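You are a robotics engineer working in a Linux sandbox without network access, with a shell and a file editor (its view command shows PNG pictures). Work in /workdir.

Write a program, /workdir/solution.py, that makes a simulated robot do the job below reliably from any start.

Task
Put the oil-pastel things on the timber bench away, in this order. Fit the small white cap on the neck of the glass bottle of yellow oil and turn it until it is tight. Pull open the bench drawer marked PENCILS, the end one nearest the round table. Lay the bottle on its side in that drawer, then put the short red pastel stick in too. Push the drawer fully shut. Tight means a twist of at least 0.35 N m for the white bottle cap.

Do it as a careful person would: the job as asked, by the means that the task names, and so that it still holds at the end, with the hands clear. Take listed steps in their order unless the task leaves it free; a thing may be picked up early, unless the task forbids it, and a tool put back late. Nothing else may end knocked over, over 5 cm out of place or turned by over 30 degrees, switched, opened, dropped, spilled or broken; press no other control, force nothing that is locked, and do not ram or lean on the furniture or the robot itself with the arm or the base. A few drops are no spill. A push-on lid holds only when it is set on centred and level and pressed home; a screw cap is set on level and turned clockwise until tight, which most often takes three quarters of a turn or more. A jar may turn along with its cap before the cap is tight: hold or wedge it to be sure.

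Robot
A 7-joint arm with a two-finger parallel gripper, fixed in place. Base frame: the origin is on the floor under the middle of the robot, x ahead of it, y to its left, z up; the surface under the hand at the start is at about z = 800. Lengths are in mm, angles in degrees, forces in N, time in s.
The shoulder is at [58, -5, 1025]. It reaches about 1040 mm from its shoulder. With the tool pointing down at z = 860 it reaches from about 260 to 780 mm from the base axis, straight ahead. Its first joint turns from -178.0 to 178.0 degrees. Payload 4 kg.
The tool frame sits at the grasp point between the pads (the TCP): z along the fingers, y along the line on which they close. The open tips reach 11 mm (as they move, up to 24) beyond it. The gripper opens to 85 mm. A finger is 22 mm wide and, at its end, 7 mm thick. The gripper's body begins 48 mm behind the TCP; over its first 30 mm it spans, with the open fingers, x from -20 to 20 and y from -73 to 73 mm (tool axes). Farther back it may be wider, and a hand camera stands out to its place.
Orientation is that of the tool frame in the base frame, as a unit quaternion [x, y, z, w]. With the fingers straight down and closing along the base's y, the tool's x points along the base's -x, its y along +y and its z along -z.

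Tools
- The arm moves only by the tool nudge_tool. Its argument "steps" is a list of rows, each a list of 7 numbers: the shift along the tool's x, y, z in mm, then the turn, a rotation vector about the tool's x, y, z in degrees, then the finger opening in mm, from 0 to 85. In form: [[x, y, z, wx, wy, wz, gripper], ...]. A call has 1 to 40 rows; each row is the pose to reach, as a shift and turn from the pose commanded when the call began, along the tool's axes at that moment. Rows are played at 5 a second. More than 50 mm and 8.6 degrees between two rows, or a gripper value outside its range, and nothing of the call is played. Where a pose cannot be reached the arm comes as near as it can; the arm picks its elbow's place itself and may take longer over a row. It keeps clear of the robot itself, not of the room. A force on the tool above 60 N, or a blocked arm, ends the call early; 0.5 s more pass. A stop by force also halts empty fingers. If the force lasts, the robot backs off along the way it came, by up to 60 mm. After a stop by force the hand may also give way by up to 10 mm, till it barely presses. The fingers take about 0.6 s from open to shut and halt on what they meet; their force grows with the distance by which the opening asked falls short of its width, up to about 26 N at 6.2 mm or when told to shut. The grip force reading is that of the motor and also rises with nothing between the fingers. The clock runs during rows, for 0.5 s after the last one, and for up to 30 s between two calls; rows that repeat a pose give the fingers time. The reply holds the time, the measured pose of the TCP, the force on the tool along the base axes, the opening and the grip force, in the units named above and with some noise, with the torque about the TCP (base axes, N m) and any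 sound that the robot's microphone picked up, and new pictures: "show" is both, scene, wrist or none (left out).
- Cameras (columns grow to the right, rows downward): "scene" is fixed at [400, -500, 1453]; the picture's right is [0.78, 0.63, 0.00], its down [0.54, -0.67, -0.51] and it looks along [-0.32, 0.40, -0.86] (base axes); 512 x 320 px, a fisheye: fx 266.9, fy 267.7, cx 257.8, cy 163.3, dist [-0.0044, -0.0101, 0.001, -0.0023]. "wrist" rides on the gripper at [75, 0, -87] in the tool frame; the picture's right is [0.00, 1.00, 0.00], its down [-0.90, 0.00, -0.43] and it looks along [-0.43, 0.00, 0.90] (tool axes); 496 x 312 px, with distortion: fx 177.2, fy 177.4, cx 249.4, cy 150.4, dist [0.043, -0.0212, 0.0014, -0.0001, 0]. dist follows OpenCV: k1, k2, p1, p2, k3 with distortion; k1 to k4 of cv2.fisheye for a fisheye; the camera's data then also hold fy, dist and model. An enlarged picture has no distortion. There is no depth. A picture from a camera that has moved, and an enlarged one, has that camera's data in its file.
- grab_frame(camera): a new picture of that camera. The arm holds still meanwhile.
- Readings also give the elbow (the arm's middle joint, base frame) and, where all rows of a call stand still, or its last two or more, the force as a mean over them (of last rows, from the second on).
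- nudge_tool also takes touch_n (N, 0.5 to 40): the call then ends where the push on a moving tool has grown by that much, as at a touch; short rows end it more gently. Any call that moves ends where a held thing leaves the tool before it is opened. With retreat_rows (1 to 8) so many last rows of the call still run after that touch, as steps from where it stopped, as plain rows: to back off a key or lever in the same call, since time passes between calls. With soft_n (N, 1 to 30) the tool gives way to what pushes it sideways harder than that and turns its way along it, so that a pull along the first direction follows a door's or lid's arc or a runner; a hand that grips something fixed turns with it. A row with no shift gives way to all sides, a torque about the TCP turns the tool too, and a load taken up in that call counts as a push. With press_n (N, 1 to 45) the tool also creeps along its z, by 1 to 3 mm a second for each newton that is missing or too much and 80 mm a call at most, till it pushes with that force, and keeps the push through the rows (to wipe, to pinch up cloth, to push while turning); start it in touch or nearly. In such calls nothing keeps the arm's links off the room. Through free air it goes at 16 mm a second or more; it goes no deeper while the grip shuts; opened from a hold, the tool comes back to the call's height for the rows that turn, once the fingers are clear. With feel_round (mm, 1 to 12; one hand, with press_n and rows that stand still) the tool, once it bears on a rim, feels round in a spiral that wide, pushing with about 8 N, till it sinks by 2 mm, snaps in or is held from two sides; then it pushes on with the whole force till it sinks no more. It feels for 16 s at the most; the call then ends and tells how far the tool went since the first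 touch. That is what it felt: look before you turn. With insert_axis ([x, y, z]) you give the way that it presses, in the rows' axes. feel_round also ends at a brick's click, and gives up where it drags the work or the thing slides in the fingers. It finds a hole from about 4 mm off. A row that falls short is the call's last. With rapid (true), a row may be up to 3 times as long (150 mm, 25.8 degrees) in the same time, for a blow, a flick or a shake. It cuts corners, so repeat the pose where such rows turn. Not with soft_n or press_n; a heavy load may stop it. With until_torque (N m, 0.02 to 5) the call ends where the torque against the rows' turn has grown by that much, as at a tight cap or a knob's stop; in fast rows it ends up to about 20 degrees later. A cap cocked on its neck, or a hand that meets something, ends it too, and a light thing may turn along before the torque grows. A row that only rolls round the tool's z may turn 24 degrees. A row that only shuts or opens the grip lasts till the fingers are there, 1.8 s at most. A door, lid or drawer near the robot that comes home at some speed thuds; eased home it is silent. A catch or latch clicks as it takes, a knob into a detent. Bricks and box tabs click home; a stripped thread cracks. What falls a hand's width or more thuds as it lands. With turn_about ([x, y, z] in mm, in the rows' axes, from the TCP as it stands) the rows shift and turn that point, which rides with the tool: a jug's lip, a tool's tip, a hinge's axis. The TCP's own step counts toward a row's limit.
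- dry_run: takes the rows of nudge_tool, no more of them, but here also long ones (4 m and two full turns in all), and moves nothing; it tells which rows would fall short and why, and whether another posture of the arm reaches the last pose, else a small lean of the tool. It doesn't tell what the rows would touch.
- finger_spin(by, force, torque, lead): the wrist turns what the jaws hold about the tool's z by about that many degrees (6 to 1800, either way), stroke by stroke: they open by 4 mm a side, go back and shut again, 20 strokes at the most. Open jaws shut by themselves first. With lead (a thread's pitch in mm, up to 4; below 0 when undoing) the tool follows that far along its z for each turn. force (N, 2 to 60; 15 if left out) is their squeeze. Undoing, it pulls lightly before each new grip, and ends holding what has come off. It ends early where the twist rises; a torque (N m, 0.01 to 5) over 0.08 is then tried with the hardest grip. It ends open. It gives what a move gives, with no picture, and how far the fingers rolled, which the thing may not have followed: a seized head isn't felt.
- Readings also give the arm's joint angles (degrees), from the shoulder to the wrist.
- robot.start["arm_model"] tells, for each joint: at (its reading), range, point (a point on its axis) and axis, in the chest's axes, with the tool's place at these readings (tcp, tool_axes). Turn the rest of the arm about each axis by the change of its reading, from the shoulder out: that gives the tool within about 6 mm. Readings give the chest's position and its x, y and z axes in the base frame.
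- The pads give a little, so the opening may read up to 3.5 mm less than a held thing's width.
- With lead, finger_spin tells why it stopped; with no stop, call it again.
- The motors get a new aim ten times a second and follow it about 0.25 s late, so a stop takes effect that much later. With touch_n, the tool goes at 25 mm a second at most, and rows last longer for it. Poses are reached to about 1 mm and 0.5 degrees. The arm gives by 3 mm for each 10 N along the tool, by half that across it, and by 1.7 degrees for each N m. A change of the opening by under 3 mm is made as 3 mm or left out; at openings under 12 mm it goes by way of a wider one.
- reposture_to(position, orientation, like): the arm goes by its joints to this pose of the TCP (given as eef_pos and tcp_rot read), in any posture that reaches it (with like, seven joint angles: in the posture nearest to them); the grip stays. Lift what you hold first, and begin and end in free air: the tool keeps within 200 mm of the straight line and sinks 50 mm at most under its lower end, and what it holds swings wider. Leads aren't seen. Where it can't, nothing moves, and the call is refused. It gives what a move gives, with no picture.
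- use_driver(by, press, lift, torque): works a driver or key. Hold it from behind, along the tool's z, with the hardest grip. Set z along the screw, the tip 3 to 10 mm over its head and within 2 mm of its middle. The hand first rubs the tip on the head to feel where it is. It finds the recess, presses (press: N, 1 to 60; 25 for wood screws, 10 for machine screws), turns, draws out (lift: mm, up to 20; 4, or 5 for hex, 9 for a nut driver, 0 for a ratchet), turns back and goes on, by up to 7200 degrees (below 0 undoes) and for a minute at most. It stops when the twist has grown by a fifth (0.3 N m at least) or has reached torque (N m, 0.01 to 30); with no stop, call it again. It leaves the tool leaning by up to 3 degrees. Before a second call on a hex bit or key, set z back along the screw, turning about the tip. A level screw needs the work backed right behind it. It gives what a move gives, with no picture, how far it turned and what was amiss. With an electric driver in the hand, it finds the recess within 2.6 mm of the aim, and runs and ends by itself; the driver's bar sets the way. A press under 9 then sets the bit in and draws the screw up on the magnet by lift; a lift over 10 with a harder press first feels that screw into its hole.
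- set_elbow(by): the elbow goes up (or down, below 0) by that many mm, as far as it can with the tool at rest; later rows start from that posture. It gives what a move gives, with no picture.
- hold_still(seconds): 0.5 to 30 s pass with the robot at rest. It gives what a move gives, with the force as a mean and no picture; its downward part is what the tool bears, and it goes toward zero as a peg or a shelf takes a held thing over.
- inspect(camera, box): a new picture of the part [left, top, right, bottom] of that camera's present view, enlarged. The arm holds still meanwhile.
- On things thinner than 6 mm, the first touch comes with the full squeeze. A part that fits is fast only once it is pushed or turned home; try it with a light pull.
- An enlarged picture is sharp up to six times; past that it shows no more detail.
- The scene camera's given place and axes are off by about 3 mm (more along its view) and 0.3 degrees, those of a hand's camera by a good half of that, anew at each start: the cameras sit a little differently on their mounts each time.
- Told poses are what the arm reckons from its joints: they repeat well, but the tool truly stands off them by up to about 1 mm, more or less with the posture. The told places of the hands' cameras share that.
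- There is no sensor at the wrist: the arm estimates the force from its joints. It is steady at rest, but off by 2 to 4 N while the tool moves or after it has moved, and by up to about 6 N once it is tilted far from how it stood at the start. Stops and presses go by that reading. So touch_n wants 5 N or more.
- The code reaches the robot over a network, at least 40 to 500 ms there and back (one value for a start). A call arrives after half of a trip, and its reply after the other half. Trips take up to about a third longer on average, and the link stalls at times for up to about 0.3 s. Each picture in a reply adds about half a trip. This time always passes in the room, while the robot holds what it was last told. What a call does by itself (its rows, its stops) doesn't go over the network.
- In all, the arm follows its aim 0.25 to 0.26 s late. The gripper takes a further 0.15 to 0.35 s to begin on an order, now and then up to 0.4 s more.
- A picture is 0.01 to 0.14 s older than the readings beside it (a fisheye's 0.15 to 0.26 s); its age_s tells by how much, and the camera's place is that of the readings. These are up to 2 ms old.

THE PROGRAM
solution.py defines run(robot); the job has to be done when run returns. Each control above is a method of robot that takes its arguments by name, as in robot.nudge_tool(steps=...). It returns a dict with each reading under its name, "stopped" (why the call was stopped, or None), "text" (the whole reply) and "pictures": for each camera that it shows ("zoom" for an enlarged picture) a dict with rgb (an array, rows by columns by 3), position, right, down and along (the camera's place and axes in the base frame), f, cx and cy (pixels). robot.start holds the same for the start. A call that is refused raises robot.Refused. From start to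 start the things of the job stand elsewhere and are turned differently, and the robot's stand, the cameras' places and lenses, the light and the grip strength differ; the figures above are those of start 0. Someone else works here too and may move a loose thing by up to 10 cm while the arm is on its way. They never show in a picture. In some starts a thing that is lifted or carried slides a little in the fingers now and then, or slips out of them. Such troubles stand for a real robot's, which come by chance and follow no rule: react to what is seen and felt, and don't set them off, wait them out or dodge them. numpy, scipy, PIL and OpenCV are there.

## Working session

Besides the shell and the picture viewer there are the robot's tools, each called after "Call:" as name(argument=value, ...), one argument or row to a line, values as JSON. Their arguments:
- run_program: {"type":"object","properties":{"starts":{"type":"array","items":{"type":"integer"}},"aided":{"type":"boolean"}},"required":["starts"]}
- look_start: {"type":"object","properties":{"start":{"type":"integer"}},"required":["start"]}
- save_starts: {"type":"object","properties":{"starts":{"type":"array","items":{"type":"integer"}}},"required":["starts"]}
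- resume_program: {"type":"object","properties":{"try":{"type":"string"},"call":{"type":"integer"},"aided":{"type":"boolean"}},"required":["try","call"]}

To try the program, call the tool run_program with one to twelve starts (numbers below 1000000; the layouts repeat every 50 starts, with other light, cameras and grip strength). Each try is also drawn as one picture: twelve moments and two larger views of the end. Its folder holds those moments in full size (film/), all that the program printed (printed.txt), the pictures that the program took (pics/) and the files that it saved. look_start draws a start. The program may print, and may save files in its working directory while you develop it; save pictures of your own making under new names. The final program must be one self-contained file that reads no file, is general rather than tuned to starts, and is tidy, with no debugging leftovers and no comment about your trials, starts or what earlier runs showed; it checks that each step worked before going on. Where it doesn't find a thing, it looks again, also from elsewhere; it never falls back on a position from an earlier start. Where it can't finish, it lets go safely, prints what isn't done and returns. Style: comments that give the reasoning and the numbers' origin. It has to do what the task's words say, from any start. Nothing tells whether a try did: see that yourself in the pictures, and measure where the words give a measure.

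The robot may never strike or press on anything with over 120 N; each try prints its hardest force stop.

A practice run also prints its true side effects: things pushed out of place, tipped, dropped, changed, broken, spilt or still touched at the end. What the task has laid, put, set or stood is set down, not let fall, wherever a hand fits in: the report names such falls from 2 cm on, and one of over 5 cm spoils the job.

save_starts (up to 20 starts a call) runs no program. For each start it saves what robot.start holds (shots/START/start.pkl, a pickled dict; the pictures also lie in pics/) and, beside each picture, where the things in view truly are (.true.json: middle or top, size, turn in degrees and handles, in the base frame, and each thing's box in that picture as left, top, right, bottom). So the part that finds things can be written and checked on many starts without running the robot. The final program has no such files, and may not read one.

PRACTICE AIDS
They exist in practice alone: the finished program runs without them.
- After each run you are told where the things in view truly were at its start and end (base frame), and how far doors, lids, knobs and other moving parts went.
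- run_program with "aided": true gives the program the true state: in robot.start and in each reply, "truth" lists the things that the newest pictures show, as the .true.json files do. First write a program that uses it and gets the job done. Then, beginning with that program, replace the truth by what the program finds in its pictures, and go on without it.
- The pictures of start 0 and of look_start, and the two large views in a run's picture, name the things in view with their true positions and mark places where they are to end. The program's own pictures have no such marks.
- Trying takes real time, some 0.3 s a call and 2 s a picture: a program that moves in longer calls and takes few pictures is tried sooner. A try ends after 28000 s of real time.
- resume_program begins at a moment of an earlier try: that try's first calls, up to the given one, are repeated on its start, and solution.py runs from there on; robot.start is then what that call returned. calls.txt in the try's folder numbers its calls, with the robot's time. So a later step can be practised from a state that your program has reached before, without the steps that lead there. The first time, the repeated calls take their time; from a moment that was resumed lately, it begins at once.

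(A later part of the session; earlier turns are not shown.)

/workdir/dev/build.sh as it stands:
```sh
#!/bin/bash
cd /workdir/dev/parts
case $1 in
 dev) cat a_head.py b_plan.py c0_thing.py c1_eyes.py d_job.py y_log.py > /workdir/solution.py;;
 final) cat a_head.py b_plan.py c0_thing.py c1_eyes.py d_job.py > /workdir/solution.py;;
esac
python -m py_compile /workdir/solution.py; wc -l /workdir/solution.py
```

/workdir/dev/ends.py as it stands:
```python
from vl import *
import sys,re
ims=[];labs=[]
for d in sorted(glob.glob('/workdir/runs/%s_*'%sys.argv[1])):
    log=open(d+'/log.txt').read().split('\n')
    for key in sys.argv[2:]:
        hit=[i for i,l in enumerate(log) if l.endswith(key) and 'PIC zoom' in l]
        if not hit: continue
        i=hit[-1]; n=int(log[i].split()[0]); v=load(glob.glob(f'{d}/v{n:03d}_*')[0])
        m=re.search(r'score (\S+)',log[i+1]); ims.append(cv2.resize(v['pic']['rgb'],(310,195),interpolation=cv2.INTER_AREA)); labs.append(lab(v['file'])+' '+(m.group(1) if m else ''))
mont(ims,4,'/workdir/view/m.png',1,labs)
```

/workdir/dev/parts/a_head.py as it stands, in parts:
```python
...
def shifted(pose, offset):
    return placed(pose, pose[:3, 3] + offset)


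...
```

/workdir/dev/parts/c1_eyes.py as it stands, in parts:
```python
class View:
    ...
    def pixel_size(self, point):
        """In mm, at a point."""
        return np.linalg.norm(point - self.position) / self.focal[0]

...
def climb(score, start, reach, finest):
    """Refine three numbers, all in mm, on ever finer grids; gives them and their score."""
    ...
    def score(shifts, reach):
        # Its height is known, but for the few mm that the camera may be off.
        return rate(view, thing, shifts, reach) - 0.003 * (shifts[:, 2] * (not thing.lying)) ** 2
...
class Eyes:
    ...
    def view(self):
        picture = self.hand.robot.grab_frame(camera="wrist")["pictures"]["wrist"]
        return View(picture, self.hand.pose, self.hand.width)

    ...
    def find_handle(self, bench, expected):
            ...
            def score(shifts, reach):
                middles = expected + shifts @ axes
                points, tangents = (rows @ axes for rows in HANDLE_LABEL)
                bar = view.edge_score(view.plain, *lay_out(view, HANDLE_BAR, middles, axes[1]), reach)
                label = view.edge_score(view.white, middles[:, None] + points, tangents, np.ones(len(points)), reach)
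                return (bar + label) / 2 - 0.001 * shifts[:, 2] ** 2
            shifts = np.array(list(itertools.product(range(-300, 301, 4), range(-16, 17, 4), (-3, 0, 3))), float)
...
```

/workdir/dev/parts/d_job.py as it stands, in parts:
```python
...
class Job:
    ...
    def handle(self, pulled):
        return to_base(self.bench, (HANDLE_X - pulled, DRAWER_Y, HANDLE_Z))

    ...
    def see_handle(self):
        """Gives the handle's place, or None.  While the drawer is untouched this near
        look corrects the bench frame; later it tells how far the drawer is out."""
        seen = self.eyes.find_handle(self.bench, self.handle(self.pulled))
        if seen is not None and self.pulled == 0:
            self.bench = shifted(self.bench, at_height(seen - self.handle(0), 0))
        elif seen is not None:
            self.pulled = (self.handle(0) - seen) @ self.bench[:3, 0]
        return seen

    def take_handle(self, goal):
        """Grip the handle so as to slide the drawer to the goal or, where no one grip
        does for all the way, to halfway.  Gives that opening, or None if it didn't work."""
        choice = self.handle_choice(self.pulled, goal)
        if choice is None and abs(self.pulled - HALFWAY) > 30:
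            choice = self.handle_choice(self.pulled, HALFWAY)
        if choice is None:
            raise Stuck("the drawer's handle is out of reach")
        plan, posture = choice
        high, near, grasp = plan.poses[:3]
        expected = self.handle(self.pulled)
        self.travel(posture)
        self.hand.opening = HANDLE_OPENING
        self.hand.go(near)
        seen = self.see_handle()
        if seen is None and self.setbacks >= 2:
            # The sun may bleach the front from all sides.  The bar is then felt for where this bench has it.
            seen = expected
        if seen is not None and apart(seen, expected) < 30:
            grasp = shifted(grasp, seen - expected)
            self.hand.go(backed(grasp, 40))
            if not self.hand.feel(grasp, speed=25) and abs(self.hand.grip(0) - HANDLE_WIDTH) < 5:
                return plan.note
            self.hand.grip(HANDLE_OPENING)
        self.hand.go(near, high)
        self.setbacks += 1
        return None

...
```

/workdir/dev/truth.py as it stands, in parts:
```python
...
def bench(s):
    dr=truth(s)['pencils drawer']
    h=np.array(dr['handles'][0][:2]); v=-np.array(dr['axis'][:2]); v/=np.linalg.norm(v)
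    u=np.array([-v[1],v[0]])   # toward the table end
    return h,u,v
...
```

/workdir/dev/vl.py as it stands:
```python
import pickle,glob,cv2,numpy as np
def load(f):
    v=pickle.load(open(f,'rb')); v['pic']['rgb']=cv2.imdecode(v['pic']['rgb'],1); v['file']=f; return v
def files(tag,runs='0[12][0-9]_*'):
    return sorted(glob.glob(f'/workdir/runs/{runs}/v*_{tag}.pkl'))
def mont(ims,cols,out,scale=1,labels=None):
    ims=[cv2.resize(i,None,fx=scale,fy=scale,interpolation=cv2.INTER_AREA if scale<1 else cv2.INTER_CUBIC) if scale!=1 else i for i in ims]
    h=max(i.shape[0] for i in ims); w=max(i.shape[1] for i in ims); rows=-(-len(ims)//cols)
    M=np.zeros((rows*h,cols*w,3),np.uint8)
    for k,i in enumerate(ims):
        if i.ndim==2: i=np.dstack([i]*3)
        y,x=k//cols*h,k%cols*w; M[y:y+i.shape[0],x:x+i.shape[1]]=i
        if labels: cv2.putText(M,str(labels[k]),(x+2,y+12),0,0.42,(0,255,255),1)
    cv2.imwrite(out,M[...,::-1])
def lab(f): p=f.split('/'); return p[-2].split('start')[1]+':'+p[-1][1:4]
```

```bash
cd /workdir/dev; python - <<'E'
p='parts/c1_eyes.py'; s=open(p).read()
old=s[s.index("                return (bar + label) / 2 - 0.001"):]
new='''                # Its height and side are known to a few mm; and elsewhere than expected it has to fit better.
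                return (bar + label) / 2 - shifts ** 2 @ (0, 0.0002, 0.001) - 0.12 * (np.abs(shifts[:, 0]) > 15)
            shifts = np.array(list(itertools.product(range(-300, 301, 4), range(-8, 9, 4), (-3, 0, 3))), float)
            start = shifts[np.argmax(score(shifts, 3.0))]
            best, quality = climb(score, start, 2.0, max(1.0, view.pixel_size(expected)))
            if quality > 0.32:        # it mostly scores 0.5 to 0.7
                return expected + best @ axes
        return None
'''
s=s.replace(old,new); open(p,'w').write(s)
p='parts/d_job.py'; s=open(p).read()
old=s[s.index("        if seen is not None and self.pulled == 0:"):s.index("    def take_handle(")]
new='''        if seen is not None:
            inward = self.bench[:3, 0]
            out = (self.handle(self.pulled) - seen) @ inward
            if self.pulled == 0 and abs(out) < 15:
                self.bench = shifted(self.bench, -out * inward)
            else:
                self.pulled = max(self.pulled + out, 0.0)
        return seen

'''
s=s.replace(old,new); open(p,'w').write(s)
E
./build.sh dev; tail -c 300 parts/c1_eyes.py | cat -A | tail -3; head -c 100 parts/d_job.py | cat -A; awk 'length>120' parts/{a_head,b_plan,c0_thing,c1_eyes,d_job}.py
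d=$(ls -d ../runs/04[02]_start282); grep -n '!!' $d/log.txt | cut -c1-200; sed -n '/^4[0-9] /,/^60 /p' $d/log.txt | cut -c1-260 | head -60
```

```text
1744 /workdir/solution.py
            if quality > 0.32:        # it mostly scores 0.5 to 0.7$
                return expected + best @ axes$
        return None$
$
$
# ---------------------------------------------------------------- the job$
$
HOVER_Z = 1020.0      57:!! stop 45 go<move_on_bench<rearrange<cap_bottle stopped in row 10: the held thing left the tool; the commanded pose is now the measured one
62:!! let go 49
200:!! stop 169 go<lay_bottle stopped in row 6: the held thing left the tool; the commanded pose is now the measured one
205:!! let go 173
40 PIC zoom<close_look<find_again<look_again<pick<move_on_bench<rearrange<cap_bottle
  LOOK cap [798.5 -21.  811.2] 0  score 0.72 change 0.4 
41 t79 feel<pick<move_on_bench<rearrange<cap_bottle p [796.9, -20.5, 829.0] F [0.3, 0.8, -0.8] M [-0.18, 0.15, 0.31] w 60.4 0.0 j [-2, 64, 0, 40, 0, 66, 0] 
42 t80 go<settle<pick<move_on_bench<rearrange<cap_bottle p [796.8, -20.4, 829.1] F [0.4, 0.7, -0.9] M [-0.15, 0.16, 0.31] w 60.4 0.1 j [-2, 64, 0, 40, 0, 66, 0] 
43 t82 grip<pick<move_on_bench<rearrange<cap_bottle p [796.8, -20.7, 828.3] F [0.3, 0.4, -1.1] M [-0.07, 0.13, 0.31] w 33.8 26.7 j [-2, 64, 0, 40, 0, 66, 0] mean force: [0.34, 0.48, -0.85]
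44 t83 go<move_on_bench<rearrange<cap_bottle p [796.6, -20.7, 842.9] F [0.1, -0.6, 0.1] M [0.2, 0.11, 0.1] w 33.8 26.6 j [-2, 63, 0, 39, 0, 68, 0] 
45 t86 go<move_on_bench<rearrange<cap_bottle p [672.4, -106.3, 842.3] F [0.5, 1.0, 0.2] M [-0.07, 0.16, 0.03] w 0.0 16.7 j [-10, 46, 0, 76, 0, 48, 0] stopped in row 10: the held thing left the tool; the commanded pose is now the measured one
!! stop 45 go<move_on_bench<rearrange<cap_bottle stopped in row 10: the held thing left the tool; the commanded pose is now the measured one
46 t87 grip<let_go p [672.8, -106.2, 842.4] F [0.4, 1.3, -0.1] M [-0.08, 0.09, 0.0] w 0.0 16.8 j [-10, 46, 0, 76, 0, 48, 0] mean force: [0.47, 1.36, -0.17]
47 t89 grip<let_go p [672.8, -106.2, 842.5] F [0.5, 1.3, -0.2] M [-0.08, 0.11, 0.0] w 25.8 0.1 j [-10, 46, 0, 76, 0, 48, 0] mean force: [0.47, 1.35, -0.15]
48 t90 go<let_go p [665.3, -104.9, 881.8] F [-0.1, 0.6, 0.2] M [-0.02, -0.01, -0.18] w 25.8 0.1 j [-10, 42, 0, 76, 0, 52, 0] 
49 t93 go<let_go p [666.1, -105.0, 1019.7] F [-0.3, -0.5, -1.8] M [0.1, -0.25, 0.01] w 25.8 0.1 j [-10, 36, 1, 60, 0, 73, 0] 
!! let go 49
50 t95 reposture<travel<travel<look_from_above<need<cap_bottle p [574.4, -173.9, 1166.9] F [-0.7, 0.6, -0.8] M [0.03, -0.09, 0.04] w 25.8 0.1 j [-16, 9, 3, 82, -1, 57, 1] 
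51 PIC view<need<cap_bottle
52 PIC zoom<close_look<find<need<cap_bottle
  LOOK cap [ 703.7 -118.   817. ] 167 lying score 0.64 change inf 
53 t103 reposture<travel<travel<pick<move_on_bench<cap_bottle p [632.3, -100.8, 1020.3] F [-0.9, 1.2, -1.4] M [-0.18, -0.45, -0.05] w 25.8 0.2 j [-2, 19, 7, 130, -6, -34, 1] 
54 t105 grip<pick<move_on_bench<cap_bottle p [632.3, -100.9, 1020.2] F [-1.0, 1.1, -1.5] M [-0.17, -0.47, -0.03] w 63.8 0.1 j [-2, 19, 7, 130, -6, -34, 1] mean force: [-1.06, 1.28, -1.54]
55 PIC zoom<close_look<find_again<look_again<pick<move_on_bench<cap_bottle
  LOOK cap [ 704.  -117.3  817. ] 166 lying score 0.67 change 1.0 
56 t107 go<pick<move_on_bench<cap_bottle p [632.9, -99.5, 851.5] F [0.1, 2.3, -1.1] M [-0.25, -0.37, -0.05] w 63.8 0.1 j [-2, 50, 5, 134, -6, -69, -5] 
57 PIC zoom<close_look<find_again<look_again<pick<move_on_bench<cap_bottle
  LOOK cap [ 704.5 -117.5  817. ] 167 lying score 0.65 change 0.8 
58 t108 go<pick<move_on_bench<cap_bottle p [634.1, -101.1, 852.7] F [-0.9, 2.3, -1.0] M [-0.23, -0.27, -0.1] w 63.8 0.1 j [-3, 50, 5, 134, -6, -68, -4] 
59 t110 go<pick<move_on_bench<cap_bottle p [660.4, -106.9, 839.9] F [-1.0, 1.7, 0.1] M [-0.02, -0.19, -0.11] w 63.8 0.0 j [-4, 52, 5, 128, -4, -65, -5] 
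60 PIC zoom<close_look<find_again<look_again<pick<move_on_bench<cap_bottle
```

```bash
cd /workdir; d=$(ls -d runs/04[02]_start282); sed -n '192,290p' $d/log.txt | cut -c1-230; cat $d/printed.txt | head
```

```text
163 t312 feel<pick<lay_bottle p [565.7, -283.6, 862.2] F [-1.8, 2.6, 1.4] M [-0.2, -0.04, 0.24] w 85.1 0.0 j [21, 57, 32, 111, 91, 39, -165] 
164 t313 go<settle<pick<lay_bottle p [565.6, -283.3, 862.1] F [-0.8, 2.7, 1.2] M [-0.05, -0.08, -0.01] w 85.1 0.0 j [21, 58, 32, 111, 91, 40, -166] 
165 t316 grip<pick<lay_bottle p [565.8, -283.1, 862.2] F [-1.6, 1.2, 0.6] M [-0.26, -0.16, 0.07] w 56.6 26.9 j [21, 58, 33, 112, 92, 40, -166] mean force: [-1.57, 1.82, 0.93]
166 t317 go<lay_bottle p [565.5, -282.8, 896.0] F [-1.9, 2.8, -3.8] M [-0.02, -0.23, 0.04] w 56.6 26.5 j [21, 52, 33, 112, 89, 40, -160] 
167 PIC view<sag<lay_bottle
  SAG -2.0 [ 566.4 -287.1  872.5]
168 t320 go<lay_bottle p [555.8, -189.4, 897.7] F [-0.2, -0.9, 2.7] M [-0.17, -0.11, -0.01] w 56.6 26.0 j [0, 33, 4, 103, 47, 43, -105] 
169 t322 go<lay_bottle p [540.1, -97.7, 895.2] F [-0.2, 0.7, -0.2] M [0.18, -0.02, -0.15] w 4.2 0.1 j [-19, 33, -15, 92, 15, 55, -76] stopped in row 6: the held thing left the tool; the commanded pose is now the measured one
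!! stop 169 go<lay_bottle stopped in row 6: the held thing left the tool; the commanded pose is now the measured one
170 t323 grip<let_go p [540.1, -97.7, 895.1] F [-0.2, 0.7, -0.3] M [0.17, -0.02, -0.15] w 0.0 18.7 j [-19, 33, -15, 92, 15, 55, -76] mean force: [-0.15, 0.65, -0.38]
171 t325 grip<let_go p [540.1, -97.7, 895.2] F [0.0, 0.5, -0.2] M [0.2, 0.01, -0.14] w 30.0 0.0 j [-19, 33, -15, 92, 15, 55, -76] mean force: [-0.15, 0.63, -0.4]
172 t326 go<let_go p [539.3, -94.9, 935.3] F [0.4, 1.9, -1.0] M [-0.15, 0.09, -0.13] w 30.0 0.1 j [-19, 30, -15, 89, 13, 61, -75] 
173 t328 go<let_go p [539.4, -94.5, 1020.3] F [-0.2, 0.8, 1.0] M [-0.05, -0.07, -0.2] w 30.0 0.1 j [-19, 26, -15, 80, 11, 75, -72] 
!! let go 173
174 t333 reposture<travel<travel<look_from_above<need<lay_bottle p [570.6, -173.1, 1167.1] F [0.0, 1.6, -0.7] M [-0.07, -0.1, -0.07] w 30.0 0.0 j [-22, 9, -4, 83, 1, 57, -1] 
175 PIC view<need<lay_bottle
176 PIC zoom<close_look<find<need<lay_bottle
  LOOK bottle [ 547.7 -144.4  873.8] 0  score 0.40 change 0.9 
177 PIC zoom<close_look<find<need<lay_bottle
  LOOK bottle [ 787.2 -571.8  829. ] 133 lying score 0.22 change 6.1 
178 PIC zoom<close_look<find<need<lay_bottle
  LOOK bottle [ 466.8 -106.3  667. ] 231 lying score 0.27 change 122.3 
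179 t346 reposture<travel<travel<pick<lay_bottle p [539.8, -148.0, 1069.3] F [-0.9, 0.9, -1.4] M [0.05, 0.12, 0.08] w 30.0 0.0 j [9, 18, 11, 90, 30, 64, -67] 
180 t350 reposture<travel<travel<pick<lay_bottle p [525.3, -51.9, 1020.4] F [-1.1, 0.8, 0.7] M [0.1, -0.18, 0.2] w 30.0 0.0 j [46, 37, 25, 102, 55, 73, -132] 
181 t352 grip<pick<lay_bottle p [525.3, -51.8, 1019.9] F [-0.4, 1.1, 0.8] M [0.09, -0.12, 0.06] w 85.1 0.1 j [46, 37, 25, 102, 55, 73, -132] mean force: [-0.61, 0.93, 0.65]
182 PIC zoom<close_look<find_again<look_again<pick<lay_bottle
  LOOK bottle [ 549.  -145.2  872.2] 0  score 0.64 change 2.1 
183 t354 go<pick<lay_bottle p [525.9, -52.0, 898.8] F [-1.0, 3.9, 0.4] M [-0.12, 0.01, 0.23] w 85.1 0.1 j [45, 51, 24, 105, 54, 62, -145] 
184 PIC zoom<close_look<find_again<look_again<pick<lay_bottle
  LOOK bottle [ 548.7 -145.7  872. ] 0  score 0.62 change 0.6 
185 t355 go<pick<lay_bottle p [526.7, -52.8, 899.0] F [-1.5, 3.6, 0.7] M [-0.08, 0.04, 0.23] w 85.1 0.0 j [46, 52, 24, 105, 55, 62, -146] 
186 t357 go<pick<lay_bottle p [536.5, -93.4, 882.6] F [-1.4, 1.9, 0.2] M [-0.01, -0.13, 0.36] w 85.1 0.1 j [42, 54, 26, 106, 58, 57, -147] 
187 PIC zoom<close_look<find_again<look_again<pick<lay_bottle
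  LOOK bottle [ 549.  -145.2  872.5] 0  score 0.62 change 0.8 
188 t360 feel<pick<lay_bottle p [548.0, -143.2, 861.9] F [-2.1, 2.1, 0.9] M [0.15, 0.18, 0.28] w 85.1 0.0 j [38, 57, 30, 108, 64, 50, -152] 
189 t361 go<settle<pick<lay_bottle p [547.6, -142.6, 861.4] F [-2.2, 2.0, 1.2] M [0.19, 0.04, 0.35] w 85.1 0.0 j [37, 57, 29, 108, 63, 50, -151] 
190 t363 grip<pick<lay_bottle p [547.6, -142.6, 861.7] F [-1.8, 1.9, 0.7] M [0.12, 0.01, 0.31] w 56.2 26.9 j [37, 57, 30, 108, 63, 50, -151] mean force: [-1.97, 1.85, 1.0]
191 t364 go<lay_bottle p [547.9, -142.4, 895.3] F [-1.8, 2.3, -3.0] M [0.14, -0.19, 0.25] w 56.2 26.7 j [37, 52, 29, 108, 63, 52, -147] 
192 PIC view<sag<lay_bottle
  SAG -0.0 [ 549.  -145.2  872.5]
193 t367 go<lay_bottle p [537.1, -84.1, 896.7] F [-0.7, 2.0, -2.9] M [-0.07, -0.05, -0.11] w 55.9 25.6 j [19, 32, 12, 104, 38, 48, -112] 
194 t369 go<lay_bottle p [527.8, -26.8, 896.0] F [-0.5, 1.7, -4.5] M [-0.16, 0.02, -0.11] w 55.9 25.7 j [-4, 30, -5, 96, 9, 53, -82] 
195 t370 go<lay_bottle p [518.3, 30.3, 895.1] F [0.5, 0.0, -3.6] M [0.12, 0.27, 0.1] w 55.9 25.4 j [-16, 34, -16, 93, -7, 59, -70] 
196 t372 go<lay_bottle p [507.9, 88.9, 897.1] F [0.5, 0.6, -4.9] M [0.15, 0.16, -0.08] w 55.9 26.0 j [-15, 35, -19, 94, -12, 58, -69] 
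197 PIC view<sag<lay_bottle
  SAG -0.0 [ 549.  -145.2  872.5]
198 t380 feel<lay_bottle p [507.7, 88.4, 703.8] F [0.1, 0.9, -3.9] M [-0.02, 0.16, 0.12] w 55.9 26.1 j [-14, 56, -18, 100, -11, 33, -62] 
199 t384 feel<set_down<lay_bottle p [508.1, 88.6, 674.8] F [0.6, -0.3, -1.5] M [0.0, 0.2, 0.12] w 55.9 25.4 j [-14, 60, -18, 99, -12, 31, -61] stopped in row 15: the force on the tool changed by as much as was asked; the commanded
200 t386 feel<set_down<lay_bottle p [508.6, 89.1, 674.6] F [-0.6, 0.0, -3.6] M [0.11, 0.07, 0.02] w 55.9 25.9 j [-14, 59, -17, 99, -12, 31, -61] stopped in row 4: the force on the tool changed by as much as was asked; the commande
201 t387 grip<set_down<lay_bottle p [507.8, 88.6, 674.6] F [-0.9, 0.3, -0.6] M [0.13, 0.14, 0.01] w 85.1 0.0 j [-14, 59, -17, 99, -12, 30, -61] mean force: [-0.74, 0.41, -1.08]
202 t390 go<lay_bottle p [508.1, 87.0, 896.1] F [-0.8, -0.5, -0.1] M [0.18, 0.06, -0.25] w 85.1 0.0 j [-15, 35, -19, 94, -13, 58, -68] 
203 t392 go<lay_bottle p [508.2, 88.4, 1020.2] F [0.7, 0.4, 0.3] M [-0.01, 0.16, -0.17] w 85.1 0.0 j [3, 22, -11, 84, 4, 74, -90] 
204 PIC zoom<close_look<find_again<lay_bottle
  LOOK bottle [507.1  80.3 667. ] 285 lying score 0.78 change 4.5 
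205 t398 reposture<travel<travel<pick<move_on_bench<rearrange<put_pastel p [724.7, -201.6, 1019.7] F [-0.7, 1.4, 0.3] M [-0.2, 0.06, 0.04] w 85.1 0.1 j [-6, 53, -5, 35, 34, 88, -81] 
206 t400 grip<pick<move_on_bench<rearrange<put_pastel p [724.7, -201.4, 1019.6] F [-0.7, 1.1, 0.1] M [-0.17, 0.06, 0.03] w 54.3 0.0 j [-6, 53, -5, 35, 34, 88, -81] mean force: [-0.6, 1.2, 0.09]
207 PIC zoom<close_look<find_again<look_again<pick<move_on_bench<rearrange<put_pastel
  LOOK pastel [ 776.2 -244.7  806. ] 260 lying score 0.79 change 2.4 
208 t402 go<pick<move_on_bench<rearrange<put_pastel p [773.0, -204.3, 889.2] F [-0.7, 1.4, 0.1] M [-0.18, -0.07, 0.16] w 54.3 0.1 j [-5, 67, -3, 29, 33, 80, -86] 
209 PIC zoom<close_look<find_again<look_again<pick<move_on_bench<rearrange<put_pastel
  LOOK pastel [ 776.2 -244.7  806. ] 260 lying score 0.78 change 0.0 
210 t403 go<pick<move_on_bench<rearrange<put_pastel p [772.4, -204.9, 890.2] F [-0.3, 1.5, 0.7] M [0.02, 0.1, -0.03] w 54.3 0.1 j [-5, 67, -3, 28, 33, 81, -85] 
211 t404 go<pick<move_on_bench<rearrange<put_pastel p [774.1, -219.8, 861.6] F [-0.6, 1.4, 0.3] M [-0.17, 0.03, 0.13] w 54.3 0.2 j [-6, 68, -3, 31, 33, 76, -86] 
212 PIC zoom<close_look<find_again<look_again<pick<move_on_bench<rearrange<put_pastel
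  LOOK pastel [ 776.2 -244.7  806. ] 260 lying score 0.78 change 0.0 
213 t407 feel<pick<move_on_bench<rearrange<put_pastel p [774.9, -239.3, 829.6] F [-1.6, 1.4, 0.4] M [-0.27, -0.2, 0.14] w 54.3 0.1 j [-8, 71, -5, 31, 35, 74, -86] 
214 t408 go<settle<pick<move_on_bench<rearrange<put_pastel p [776.6, -239.0, 828.5] F [-1.7, 1.3, -0.2] M [-0.24, -0.15, 0.13] w 54.3 0.0 j [-8, 72, -5, 28, 35, 76, -86] 
215 t409 go<settle<pick<move_on_bench<rearrange<put_pastel p [775.5, -239.0, 829.6] F [-1.3, 1.7, -0.1] M [-0.2, -0.17, 0.1] w 54.3 0.1 j [-8, 71, -5, 31, 35, 74, -86] 
216 t411 grip<pick<move_on_bench<rearrange<put_pastel p [775.4, -239.0, 829.8] F [0.0, 1.9, 2.5] M [-0.43, -0.03, -0.03] w 12.5 27.0 j [-8, 71, -4, 31, 35, 74, -87] mean force: [-0.53, 1.84, 1.29]
217 t413 go<move_on_bench<rearrange<put_pastel p [775.4, -239.2, 844.0] F [-0.2, 1.9, -0.5] M [-0.1, 0.07, 0.03] w 12.5 26.2 j [-8, 70, -5, 30, 35, 76, -86] 
218 t417 go<move_on_bench<rearrange<put_pastel p [612.0, -192.5, 841.0] F [-1.2, 2.1, 0.0] M [-0.07, -0.23, 0.17] w 12.2 26.5 j [-5, 46, -1, 85, 40, 51, -107] 
219 t419 feel<set_down<move_on_bench<rearrange<put_pastel p [611.9, -193.4, 829.6] F [-0.3, 2.2, -0.1] M [-0.11, 0.03, 0.05] w 12.2 26.5 j [-4, 47, 0, 86, 41, 50, -109] stopped in row 8: the force on the tool changed by as much as
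220 t421 grip<set_down<move_on_bench<rearrange<put_pastel p [611.9, -193.3, 829.3] F [-0.1, 1.3, -0.3] M [-0.17, -0.06, -0.1] w 54.3 0.0 j [-5, 47, 0, 85, 41, 50, -108] mean force: [-0.16, 1.36, -0.26]
221 t423 go<move_on_bench<rearrange<put_pastel p [608.8, -157.8, 889.3] F [0.2, 0.9, -0.9] M [-0.19, -0.12, -0.19] w 54.3 0.0 j [-2, 41, -2, 84, 38, 57, -106] 
222 t425 go<move_on_bench<rearrange<put_pastel p [608.6, -158.3, 1020.8] F [-0.5, 1.2, -0.2] M [-0.03, -0.04, -0.06] w 54.3 0.1 j [-3, 34, -4, 72, 34, 74, -95] 
223 t438 reposture<travel<travel<pick<put_pastel p [612.2, -198.0, 1019.6] F [-0.7, -0.1, -1.0] M [0.21, -0.07, 0.09] w 54.3 0.1 j [-22, 41, -6, 52, 4, 87, 98] 
224 t440 grip<pick<put_pastel p [612.2, -198.0, 1019.6] F [-0.8, -0.3, -1.0] M [0.23, -0.09, 0.09] w 36.5 0.1 j [-22, 41, -6, 52, 4, 87, 98] mean force: [-0.68, -0.29, -1.08]
225 PIC zoom<close_look<find_again<look_again<pick<put_pastel
  LOOK pastel [ 611.5 -201.6  806. ] 95 lying score 0.76 change 11.5 
226 t442 go<pick<put_pastel p [612.2, -202.7, 897.2] F [-0.9, 1.4, 0.3] M [-0.21, -0.19, 0.19] w 36.5 0.1 j [-25, 45, -9, 67, 7, 68, 111] 
227 PIC zoom<close_look<find_again<look_again<pick<put_pastel
  LOOK pastel [ 611.5 -200.6  806. ] 97 lying score 0.72 change 2.0 
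228 t443 go<pick<put_pastel p [611.0, -200.6, 896.9] F [-0.4, 0.9, -0.1] M [0.02, -0.02, 0.13] w 36.5 0.1 j [-25, 45, -10, 68, 7, 68, 112] 
229 t445 go<pick<put_pastel p [611.2, -200.6, 863.7] F [-0.4, 0.7, -0.1] M [0.06, 0.03, 0.16] w 36.5 0.1 j [-25, 47, -10, 70, 8, 64, 112] 
230 PIC zoom<close_look<find_again<look_again<pick<put_pastel
  LOOK pastel [ 610.5 -200.6  806. ] 95 lying score 0.71 change 2.0 
231 t448 feel<pick<put_pastel p [611.9, -200.2, 826.5] F [-0.5, 2.1, 0.1] M [-0.25, 0.04, 0.2] w 36.5 0.1 j [-25, 50, -9, 72, 8, 59, 111] 
232 t448 go<settle<pick<put_pastel p [610.9, -200.9, 826.3] F [0.1, 1.8, -0.2] M [-0.25, 0.22, 0.06] w 36.5 0.1 j [-25, 50, -9, 71, 8, 60, 111] 
233 t450 grip<pick<put_pastel p [611.3, -200.9, 826.8] F [0.1, 2.0, -0.1] M [-0.19, 0.21, 0.08] w 12.2 26.8 j [-25, 50, -9, 72, 9, 59, 111] mean force: [0.21, 1.99, -0.12]
234 t452 go<put_pastel p [612.3, -198.5, 860.1] F [0.1, 0.2, 0.1] M [-0.05, 0.06, -0.14] w 12.2 26.7 j [-23, 47, -6, 70, 4, 63, 98] 
235 t455 go<put_pastel p [423.3, 9.1, 870.5] F [-0.5, 0.2, -0.9] M [0.22, -0.06, -0.07] w 12.2 26.6 j [-4, 22, -7, 117, 4, 41, 69] 
236 t457 go<put_pastel p [422.2, 8.8, 678.6] F [0.1, 0.9, 0.6] M [-0.01, 0.3, -0.02] w 12.2 26.2 j [0, 49, -1, 123, 7, 8, 66] 
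237 t460 feel<set_down<put_pastel p [422.4, 8.6, 666.0] F [-0.2, 1.1, 0.8] M [0.07, -0.13, 0.22] w 12.2 27.2 j [0, 51, -1, 122, 7, 6, 66] stopped in row 8: the force on the tool changed by as much as was asked; the commanded pose 
238 t461 grip<set_down<put_pastel p [422.4, 8.6, 666.0] F [-0.3, 1.2, 0.9] M [0.06, -0.11, 0.21] w 30.0 0.1 j [0, 51, -1, 123, 7, 6, 66] mean force: [-0.39, 1.23, 0.84]
239 t462 go<put_pastel p [422.9, 8.5, 734.7] F [0.4, 1.0, -0.8] M [0.0, 0.16, -0.16] w 30.0 0.0 j [-1, 40, -3, 123, 7, 17, 66] 
240 PIC zoom<close_look<find_again<look_again<put_pastel
  LOOK pastel [420.6   8.7 644. ] 75 lying score 0.72 change 2.0 
241 t465 go<put_pastel p [422.5, 8.8, 869.5] F [-1.3, 0.7, -0.5] M [-0.16, -0.13, 0.0] w 30.0 0.0 j [-5, 22, -8, 117, 5, 42, 69] 
242 t467 go<put_pastel p [422.1, 8.3, 1021.0] F [-0.3, 0.9, -0.3] M [0.07, -0.03, -0.23] w 30.0 0.1 j [-7, 9, -9, 101, 1, 69, 72] 
!! stop 45 go<move_on_bench<rearrange<cap_bottle stopped in row 10: the held thing left the tool; the commanded pose is now the measured one
!! let go 49
!! stop 169 go<lay_bottle stopped in row 6: the held thing left the tool; the commanded pose is now the measured one
!! let go 173
```

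Call:
run_program(
  starts=[162,216],
  aided=true,
)

```text
start 162: the program ran to its end; ended at 347 s after 175 calls; force stops 0; side effects: none; picture: runs/044_start162/film.png
truly, at the start (base frame, mm): linseed oil bottle middle [618.0, 584.0, 871.0], turned -130.0 degrees; pencils drawer middle [728.0, 329.0, 670.0], slid to 0.0 (shut 0.0, open 340.0); dark red pastel middle [602.0, 222.0, 806.0], turned 54.0 degrees
truly, at the end (base frame, mm): pencils drawer middle [728.0, 329.0, 670.0], slid to 0.1 (shut 0.0, open 340.0)
truly, parts that move: pencils drawer slides from 0 (shut) to 340 (open) mm: 0 at the start, 0 to 299.2 on the way, 0.1 at the end; rags drawer slides from 0 (shut) to 340 (open) mm: 0 at the start, 0 to 0 on the way, 0 at the end
!! again bottle [518.   51.9 667. ] [524.   47.9 667. ]

start 216: the program ran to its end; ended at 336 s after 186 calls; force stops 0; side effects: none; picture: runs/044_start216/film.png
truly, at the start (base frame, mm): linseed oil bottle middle [153.0, 981.0, 871.0], turned 9.0 degrees; pencils drawer middle [233.0, 697.0, 670.0], slid to 0.0 (shut 0.0, open 340.0); dark red pastel middle [202.0, 859.0, 806.0], turned -107.0 degrees; white bottle cap middle [50.0, 630.0, 811.0], turned 0.0 degrees
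truly, at the end (base frame, mm): pencils drawer middle [233.0, 697.0, 670.0], slid to 0.0 (shut 0.0, open 340.0)
truly, parts that move: pencils drawer slides from 0 (shut) to 340 (open) mm: 0 at the start, 0 to 269.7 on the way, 0 at the end; rags drawer slides from 0 (shut) to 340 (open) mm: 0 at the start, 0 to 0 on the way, 0 at the end
!! no handle None 0.0
!! no handle None 0.0
!! no handle None 0.0
!! no handle None 1.1992521111303063
```

Call:
run_program(
  starts=[250,251,252,253,254,255,256,257,258,259,260,261],
)

```text
start 250: the program ran to its end; ended at 390 s after 200 calls; force stops 0; side effects: none; picture: runs/045_start250/film.png
truly, at the start (base frame, mm): linseed oil bottle middle [735.0, 289.0, 871.0], turned -102.0 degrees; pencils drawer middle [647.0, 367.0, 670.0], slid to 0.0 (shut 0.0, open 340.0); dark red pastel middle [596.0, 151.0, 806.0], turned -102.0 degrees
truly, at the end (base frame, mm): pencils drawer middle [647.0, 367.0, 670.0], slid to -0.0 (shut 0.0, open 340.0)
truly, parts that move: pencils drawer slides from 0 (shut) to 340 (open) mm: 0 at the start, 0 to 276.7 on the way, -0 at the end; rags drawer slides from 0 (shut) to 340 (open) mm: 0 at the start, 0 to 0 on the way, 0 at the end
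!! sag 26.0 [624.5 309.4 873. ]
!! let go 135

start 251: the program ran to its end; ended at 338 s after 170 calls; force stops 0; side effects: none; picture: runs/045_start251/film.png
truly, at the start (base frame, mm): linseed oil bottle middle [665.0, -269.0, 871.0], turned -164.0 degrees; pencils drawer middle [682.0, -304.0, 670.0], slid to 0.0 (shut 0.0, open 340.0); dark red pastel middle [801.0, -351.0, 806.0], turned 90.0 degrees
truly, at the end (base frame, mm): pencils drawer middle [682.0, -304.0, 670.0], slid to -0.0 (shut 0.0, open 340.0)
truly, parts that move: pencils drawer slides from 0 (shut) to 340 (open) mm: 0 at the start, 0 to 298.6 on the way, -0 at the end; rags drawer slides from 0 (shut) to 340 (open) mm: 0 at the start, 0 to 0 on the way, 0 at the end

start 252: the program ran to its end; ended at 340 s after 186 calls; force stops 0; side effects: none; picture: runs/045_start252/film.png
truly, at the start (base frame, mm): linseed oil bottle middle [526.0, -724.0, 871.0], turned 31.0 degrees; pencils drawer middle [317.0, -647.0, 670.0], slid to 0.0 (shut 0.0, open 340.0); dark red pastel middle [213.0, -792.0, 806.0], turned -115.0 degrees
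truly, at the end (base frame, mm): pencils drawer middle [317.0, -647.0, 670.0], slid to -0.0 (shut 0.0, open 340.0)
truly, parts that move: pencils drawer slides from 0 (shut) to 340 (open) mm: 0 at the start, 0 to 299.1 on the way, -0 at the end; rags drawer slides from 0 (shut) to 340 (open) mm: 0 at the start, 0 to 0 on the way, 0 at the end; easel board turns from 0 (shut) to 65 (open) degrees: -0 at the start, -0 to -0 on the way, -0 at the end

start 253: the program ran to its end; ended at 290 s after 155 calls; force stops 0; side effects: none; picture: runs/045_start253/film.png
truly, at the start (base frame, mm): linseed oil bottle middle [646.0, 342.0, 871.0], turned 49.0 degrees; pencils drawer middle [799.0, 329.0, 670.0], slid to 0.0 (shut 0.0, open 340.0); dark red pastel middle [868.0, 47.0, 806.0], turned -39.0 degrees
truly, at the end (base frame, mm): pencils drawer middle [799.0, 329.0, 670.0], slid to -0.0 (shut 0.0, open 340.0)
truly, parts that move: pencils drawer slides from 0 (shut) to 340 (open) mm: 0 at the start, 0 to 297.6 on the way, -0 at the end; rags drawer slides from 0 (shut) to 340 (open) mm: 0 at the start, 0 to 0 on the way, 0 at the end

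start 254: the program ran to its end; ended at 356 s after 170 calls; force stops 0; side effects: none; picture: runs/045_start254/film.png
truly, at the start (base frame, mm): linseed oil bottle middle [554.0, -647.0, 871.0], turned -47.0 degrees; pencils drawer middle [617.0, -447.0, 670.0], slid to 0.0 (shut 0.0, open 340.0); dark red pastel middle [695.0, -315.0, 806.0], turned 164.0 degrees
truly, at the end (base frame, mm): pencils drawer middle [617.0, -447.0, 670.0], slid to 0.0 (shut 0.0, open 340.0)
truly, parts that move: pencils drawer slides from 0 (shut) to 340 (open) mm: 0 at the start, 0 to 296.8 on the way, 0 at the end; rags drawer slides from 0 (shut) to 340 (open) mm: 0 at the start, 0 to 0 on the way, 0 at the end; easel board turns from 0 (shut) to 65 (open) degrees: -0 at the start, -0 to -0 on the way, -0 at the end

start 255: the program ran to its end; ended at 368 s after 180 calls; force stops 0; side effects: none; picture: runs/045_start255/film.png
truly, at the start (base frame, mm): linseed oil bottle middle [789.0, 367.0, 871.0], turned -77.0 degrees; pencils drawer middle [747.0, 317.0, 670.0], slid to 0.0 (shut 0.0, open 340.0); dark red pastel middle [652.0, 419.0, 806.0], turned 62.0 degrees
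truly, at the end (base frame, mm): pencils drawer middle [747.0, 317.0, 670.0], slid to -0.0 (shut 0.0, open 340.0)
truly, parts that move: pencils drawer slides from 0 (shut) to 340 (open) mm: 0 at the start, 0 to 294.8 on the way, -0 at the end; rags drawer slides from 0 (shut) to 340 (open) mm: 0 at the start, 0 to 0 on the way, 0 at the end; stamps drawer slides from 0 (shut) to 340 (open) mm: 0 at the start, 0 to 0 on the way, 0 at the end

start 256: the program ran to its end; ended at 346 s after 173 calls; force stops 0; side effects: none; picture: runs/045_start256/film.png
truly, at the start (base frame, mm): linseed oil bottle middle [760.0, 264.0, 871.0], turned 33.0 degrees; pencils drawer middle [753.0, 121.0, 670.0], slid to 0.0 (shut 0.0, open 340.0); dark red pastel middle [762.0, 90.0, 806.0], turned -106.0 degrees; raw linen canvas middle [654.0, -230.0, 809.0], turned -133.0 degrees; rags drawer middle [509.0, -123.0, 670.0], slid to 0.0 (shut 0.0, open 340.0)
truly, at the end (base frame, mm): pencils drawer middle [753.0, 121.0, 670.0], slid to -0.0 (shut 0.0, open 340.0)
truly, parts that move: pencils drawer slides from 0 (shut) to 340 (open) mm: 0 at the start, 0 to 294.9 on the way, -0 at the end; rags drawer slides from 0 (shut) to 340 (open) mm: 0 at the start, 0 to 0 on the way, 0 at the end

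start 257: the program ran to its end; ended at 625 s after 334 calls; force stops 0; side effects: none; picture: runs/045_start257/film.png
truly, at the start (base frame, mm): linseed oil bottle middle [584.0, 517.0, 871.0], turned -109.0 degrees; pencils drawer middle [747.0, 317.0, 670.0], slid to 0.0 (shut 0.0, open 340.0); dark red pastel middle [686.0, 70.0, 806.0], turned -69.0 degrees
truly, at the end (base frame, mm): pencils drawer middle [747.0, 317.0, 670.0], slid to -0.0 (shut 0.0, open 340.0)
truly, parts that move: pencils drawer slides from 0 (shut) to 340 (open) mm: 0 at the start, 0 to 296.3 on the way, -0 at the end; rags drawer slides from 0 (shut) to 340 (open) mm: 0 at the start, 0 to 0 on the way, 0 at the end; stamps drawer slides from 0 (shut) to 340 (open) mm: 0 at the start, 0 to 0 on the way, 0 at the end
!! stop 74 go<cap_bottle stopped in row 3: the held thing left the tool; the commanded pose is now the measured one
!! let go 78
!! again cap [592.5 428.5 817. ] [589.3 413.3 817. ]
!! stop 116 go<move_on_bench<cap_bottle stopped in row 17: the held thing left the tool; the commanded pose is now the measured one
!! let go 120
!! again cap [658.2 323.  811. ] [658.9 323.8 810.5]
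!! pick failed cap 143
!! again cap [608.1 413.9 817. ] [625.1 411.4 817. ]

start 258: the program ran to its end; ended at 347 s after 180 calls; force stops 0; side effects: none; picture: runs/045_start258/film.png
truly, at the start (base frame, mm): linseed oil bottle middle [205.0, 895.0, 871.0], turned -85.0 degrees; pencils drawer middle [233.0, 697.0, 670.0], slid to 0.0 (shut 0.0, open 340.0); dark red pastel middle [94.0, 725.0, 806.0], turned 30.0 degrees; white bottle cap middle [50.0, 630.0, 811.0], turned 0.0 degrees
truly, at the end (base frame, mm): pencils drawer middle [233.0, 697.0, 670.0], slid to -0.0 (shut 0.0, open 340.0)
truly, parts that move: pencils drawer slides from 0 (shut) to 340 (open) mm: 0 at the start, 0 to 278.6 on the way, -0 at the end; rags drawer slides from 0 (shut) to 340 (open) mm: 0 at the start, 0 to 0 on the way, 0 at the end

start 259: the program ran to its end; ended at 475 s after 211 calls; force stops 0; side effects: none; picture: runs/045_start259/film.png
truly, at the start (base frame, mm): linseed oil bottle middle [808.0, -247.0, 871.0], turned -95.0 degrees; pencils drawer middle [753.0, -304.0, 670.0], slid to 0.0 (shut 0.0, open 340.0); dark red pastel middle [694.0, -443.0, 806.0], turned 121.0 degrees
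truly, at the end (base frame, mm): pencils drawer middle [753.0, -304.0, 670.0], slid to -0.0 (shut 0.0, open 340.0)
truly, parts that move: pencils drawer slides from 0 (shut) to 340 (open) mm: 0 at the start, 0 to 300.1 on the way, -0 at the end; rags drawer slides from 0 (shut) to 340 (open) mm: 0 at the start, 0 to 0 on the way, 0 at the end
!! again bottle [548.4 -23.5 667. ] [524.4 -29.5 667. ]

start 260: the program ran to its end; ended at 341 s after 155 calls; force stops 0; side effects: none; picture: runs/045_start260/film.png
truly, at the start (base frame, mm): linseed oil bottle middle [575.0, 255.0, 871.0], turned -150.0 degrees; pencils drawer middle [728.0, 329.0, 670.0], slid to 0.0 (shut 0.0, open 340.0); dark red pastel middle [766.0, 329.0, 806.0], turned 150.0 degrees
truly, at the end (base frame, mm): pencils drawer middle [728.0, 329.0, 670.0], slid to -0.0 (shut 0.0, open 340.0)
truly, parts that move: pencils drawer slides from 0 (shut) to 340 (open) mm: 0 at the start, 0 to 296.8 on the way, -0 at the end; rags drawer slides from 0 (shut) to 340 (open) mm: 0 at the start, 0 to 0 on the way, 0 at the end

start 261: the program ran to its end; ended at 360 s after 193 calls; force stops 0; side effects: none; picture: runs/045_start261/film.png
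truly, at the start (base frame, mm): linseed oil bottle middle [765.0, 480.0, 871.0], turned -36.0 degrees; pencils drawer middle [647.0, 317.0, 670.0], slid to 0.0 (shut 0.0, open 340.0); dark red pastel middle [615.0, 337.0, 806.0], turned 10.0 degrees
truly, at the end (base frame, mm): pencils drawer middle [647.0, 317.0, 670.0], slid to 0.0 (shut 0.0, open 340.0)
truly, parts that move: pencils drawer slides from 0 (shut) to 340 (open) mm: 0 at the start, 0 to 278.9 on the way, 0 at the end; rags drawer slides from 0 (shut) to 340 (open) mm: 0 at the start, 0 to 0 on the way, 0 at the end
```

```bash
cd /workdir/dev; python ends.py 045 "close_look<find_again<lay_bottle" "close_look<find_again<look_again<put_pastel"; for d in ../runs/045_*; do echo $d $(grep -h "TORQUE\|torque \|BENCH" $d/log.txt | awk '{print $NF}'); done; grep -n "LOOK\|!!" ../runs/045_start257/log.txt | sed -n 14,60p | cut -c1-120
```

```text
../runs/045_start250 0.7 0.52
../runs/045_start251 0.76 0.5
../runs/045_start252 0.71 0.53
../runs/045_start253 0.79 0.44
../runs/045_start254 0.78 0.45
../runs/045_start255 0.57 0.45
../runs/045_start256 0.67 0.52
../runs/045_start257 0.62 0.4 0.44
../runs/045_start258 0.71 0.38 0.46
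../runs/045_start259 0.78 0.35 0.47
../runs/045_start260 0.77 0.43
../runs/045_start261 0.78 0.36 0.43
78:  LOOK cap [619.3 395.5 809. ] 0  score 0.71 change 1.3 
82:  LOOK cap [619.5 395.2 808.5] 0  score 0.70 change 0.6 
91:!! stop 74 go<cap_bottle stopped in row 3: the held thing left the tool; the commanded pose is now the measured one
96:!! let go 78
100:  LOOK cap [651.2 212.9 811.8] 0  score 0.33 change 4.5 
102:  LOOK cap [628.2 336.8 811. ] 0 INVERTED score 0.51 change inf 
104:  LOOK cap [575.6 569.3 811.2] 0  score 0.17 change 2.4 
108:  LOOK cap [627.  334.8 811.2] 0 INVERTED score 0.74 change 2.4 
111:  LOOK cap [625.7 334.8 810.2] 0 INVERTED score 0.71 change 1.6 
115:  LOOK cap [625.7 334.8 810.2] 0 INVERTED score 0.73 change 0.0 
130:  LOOK cap [589.3 413.3 817. ] 127 lying score 0.68 change 15.7 
131:!! again cap [592.5 428.5 817. ] [589.3 413.3 817. ]
134:  LOOK cap [588. 414. 817.] 127 lying score 0.63 change 1.5 
138:  LOOK cap [588.3 414.  817. ] 126 lying score 0.63 change 0.5 
145:!! stop 116 go<move_on_bench<cap_bottle stopped in row 17: the held thing left the tool; the commanded pose is now t
150:!! let go 120
154:  LOOK cap [601.  400.9 817. ] 306 lying score 0.64 change inf 
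158:  LOOK cap [596.5 401.9 817. ] 306 lying score 0.67 change 4.7 
161:  LOOK cap [597.2 401.4 817. ] 307 lying score 0.65 change 1.2 
165:  LOOK cap [597.2 401.4 817. ] 307 lying score 0.65 change 0.0 
178:  LOOK cap [658.9 323.8 810.5] 0 INVERTED score 0.75 change inf 
179:!! again cap [658.2 323.  811. ] [658.9 323.8 810.5]
180:!! pick failed cap 143
185:  LOOK cap [660.4 321.3 811. ] 0 INVERTED score 0.75 change 3.0 
188:  LOOK cap [659.9 321.  809.5] 0 INVERTED score 0.73 change 1.6 
192:  LOOK cap [659.2 321.5 810. ] 0 INVERTED score 0.73 change 1.0 
206:  LOOK cap [625.1 411.4 817. ] 126 lying score 0.67 change 17.4 
207:!! again cap [608.1 413.9 817. ] [625.1 411.4 817. ]
210:  LOOK cap [624.3 412.2 817. ] 126 lying score 0.66 change 1.1 
214:  LOOK cap [624.6 412.2 817. ] 126 lying score 0.66 change 0.2 
234:  LOOK cap [654.7 -19.8 810.2] 0  score 0.74 change 4.4 
237:  LOOK cap [654.7 -20.3 809. ] 0  score 0.71 change 1.3 
241:  LOOK cap [654.7 -20.6 809.2] 0  score 0.70 change 0.4 
252:  LOOK bottle [648.2 219.4 868.8] -54  score 0.67 change 4.1 
334:  LOOK bottle [644.7 210.6 871.5] -54  score 0.56 change 9.6 
337:  LOOK bottle [644.9 210.4 871.2] -54  score 0.56 change 0.4 
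341:  LOOK bottle [644.4 210.4 871.8] -54  score 0.54 change 0.7 
360:  LOOK bottle [414.3 371.8 667. ] -1 lying score 0.68 change 5.5 
365:  LOOK pastel [687.5  70.1 806. ] 201 lying score 0.77 change 1.0 
368:  LOOK pastel [687.5  70.1 806. ] 201 lying score 0.72 change 0.0 
372:  LOOK pastel [688.5  71.1 806. ] 200 lying score 0.72 change 2.0 
383:  LOOK pastel [420.9 256.2 644. ] 60 lying score 0.73 change 1.0 
```

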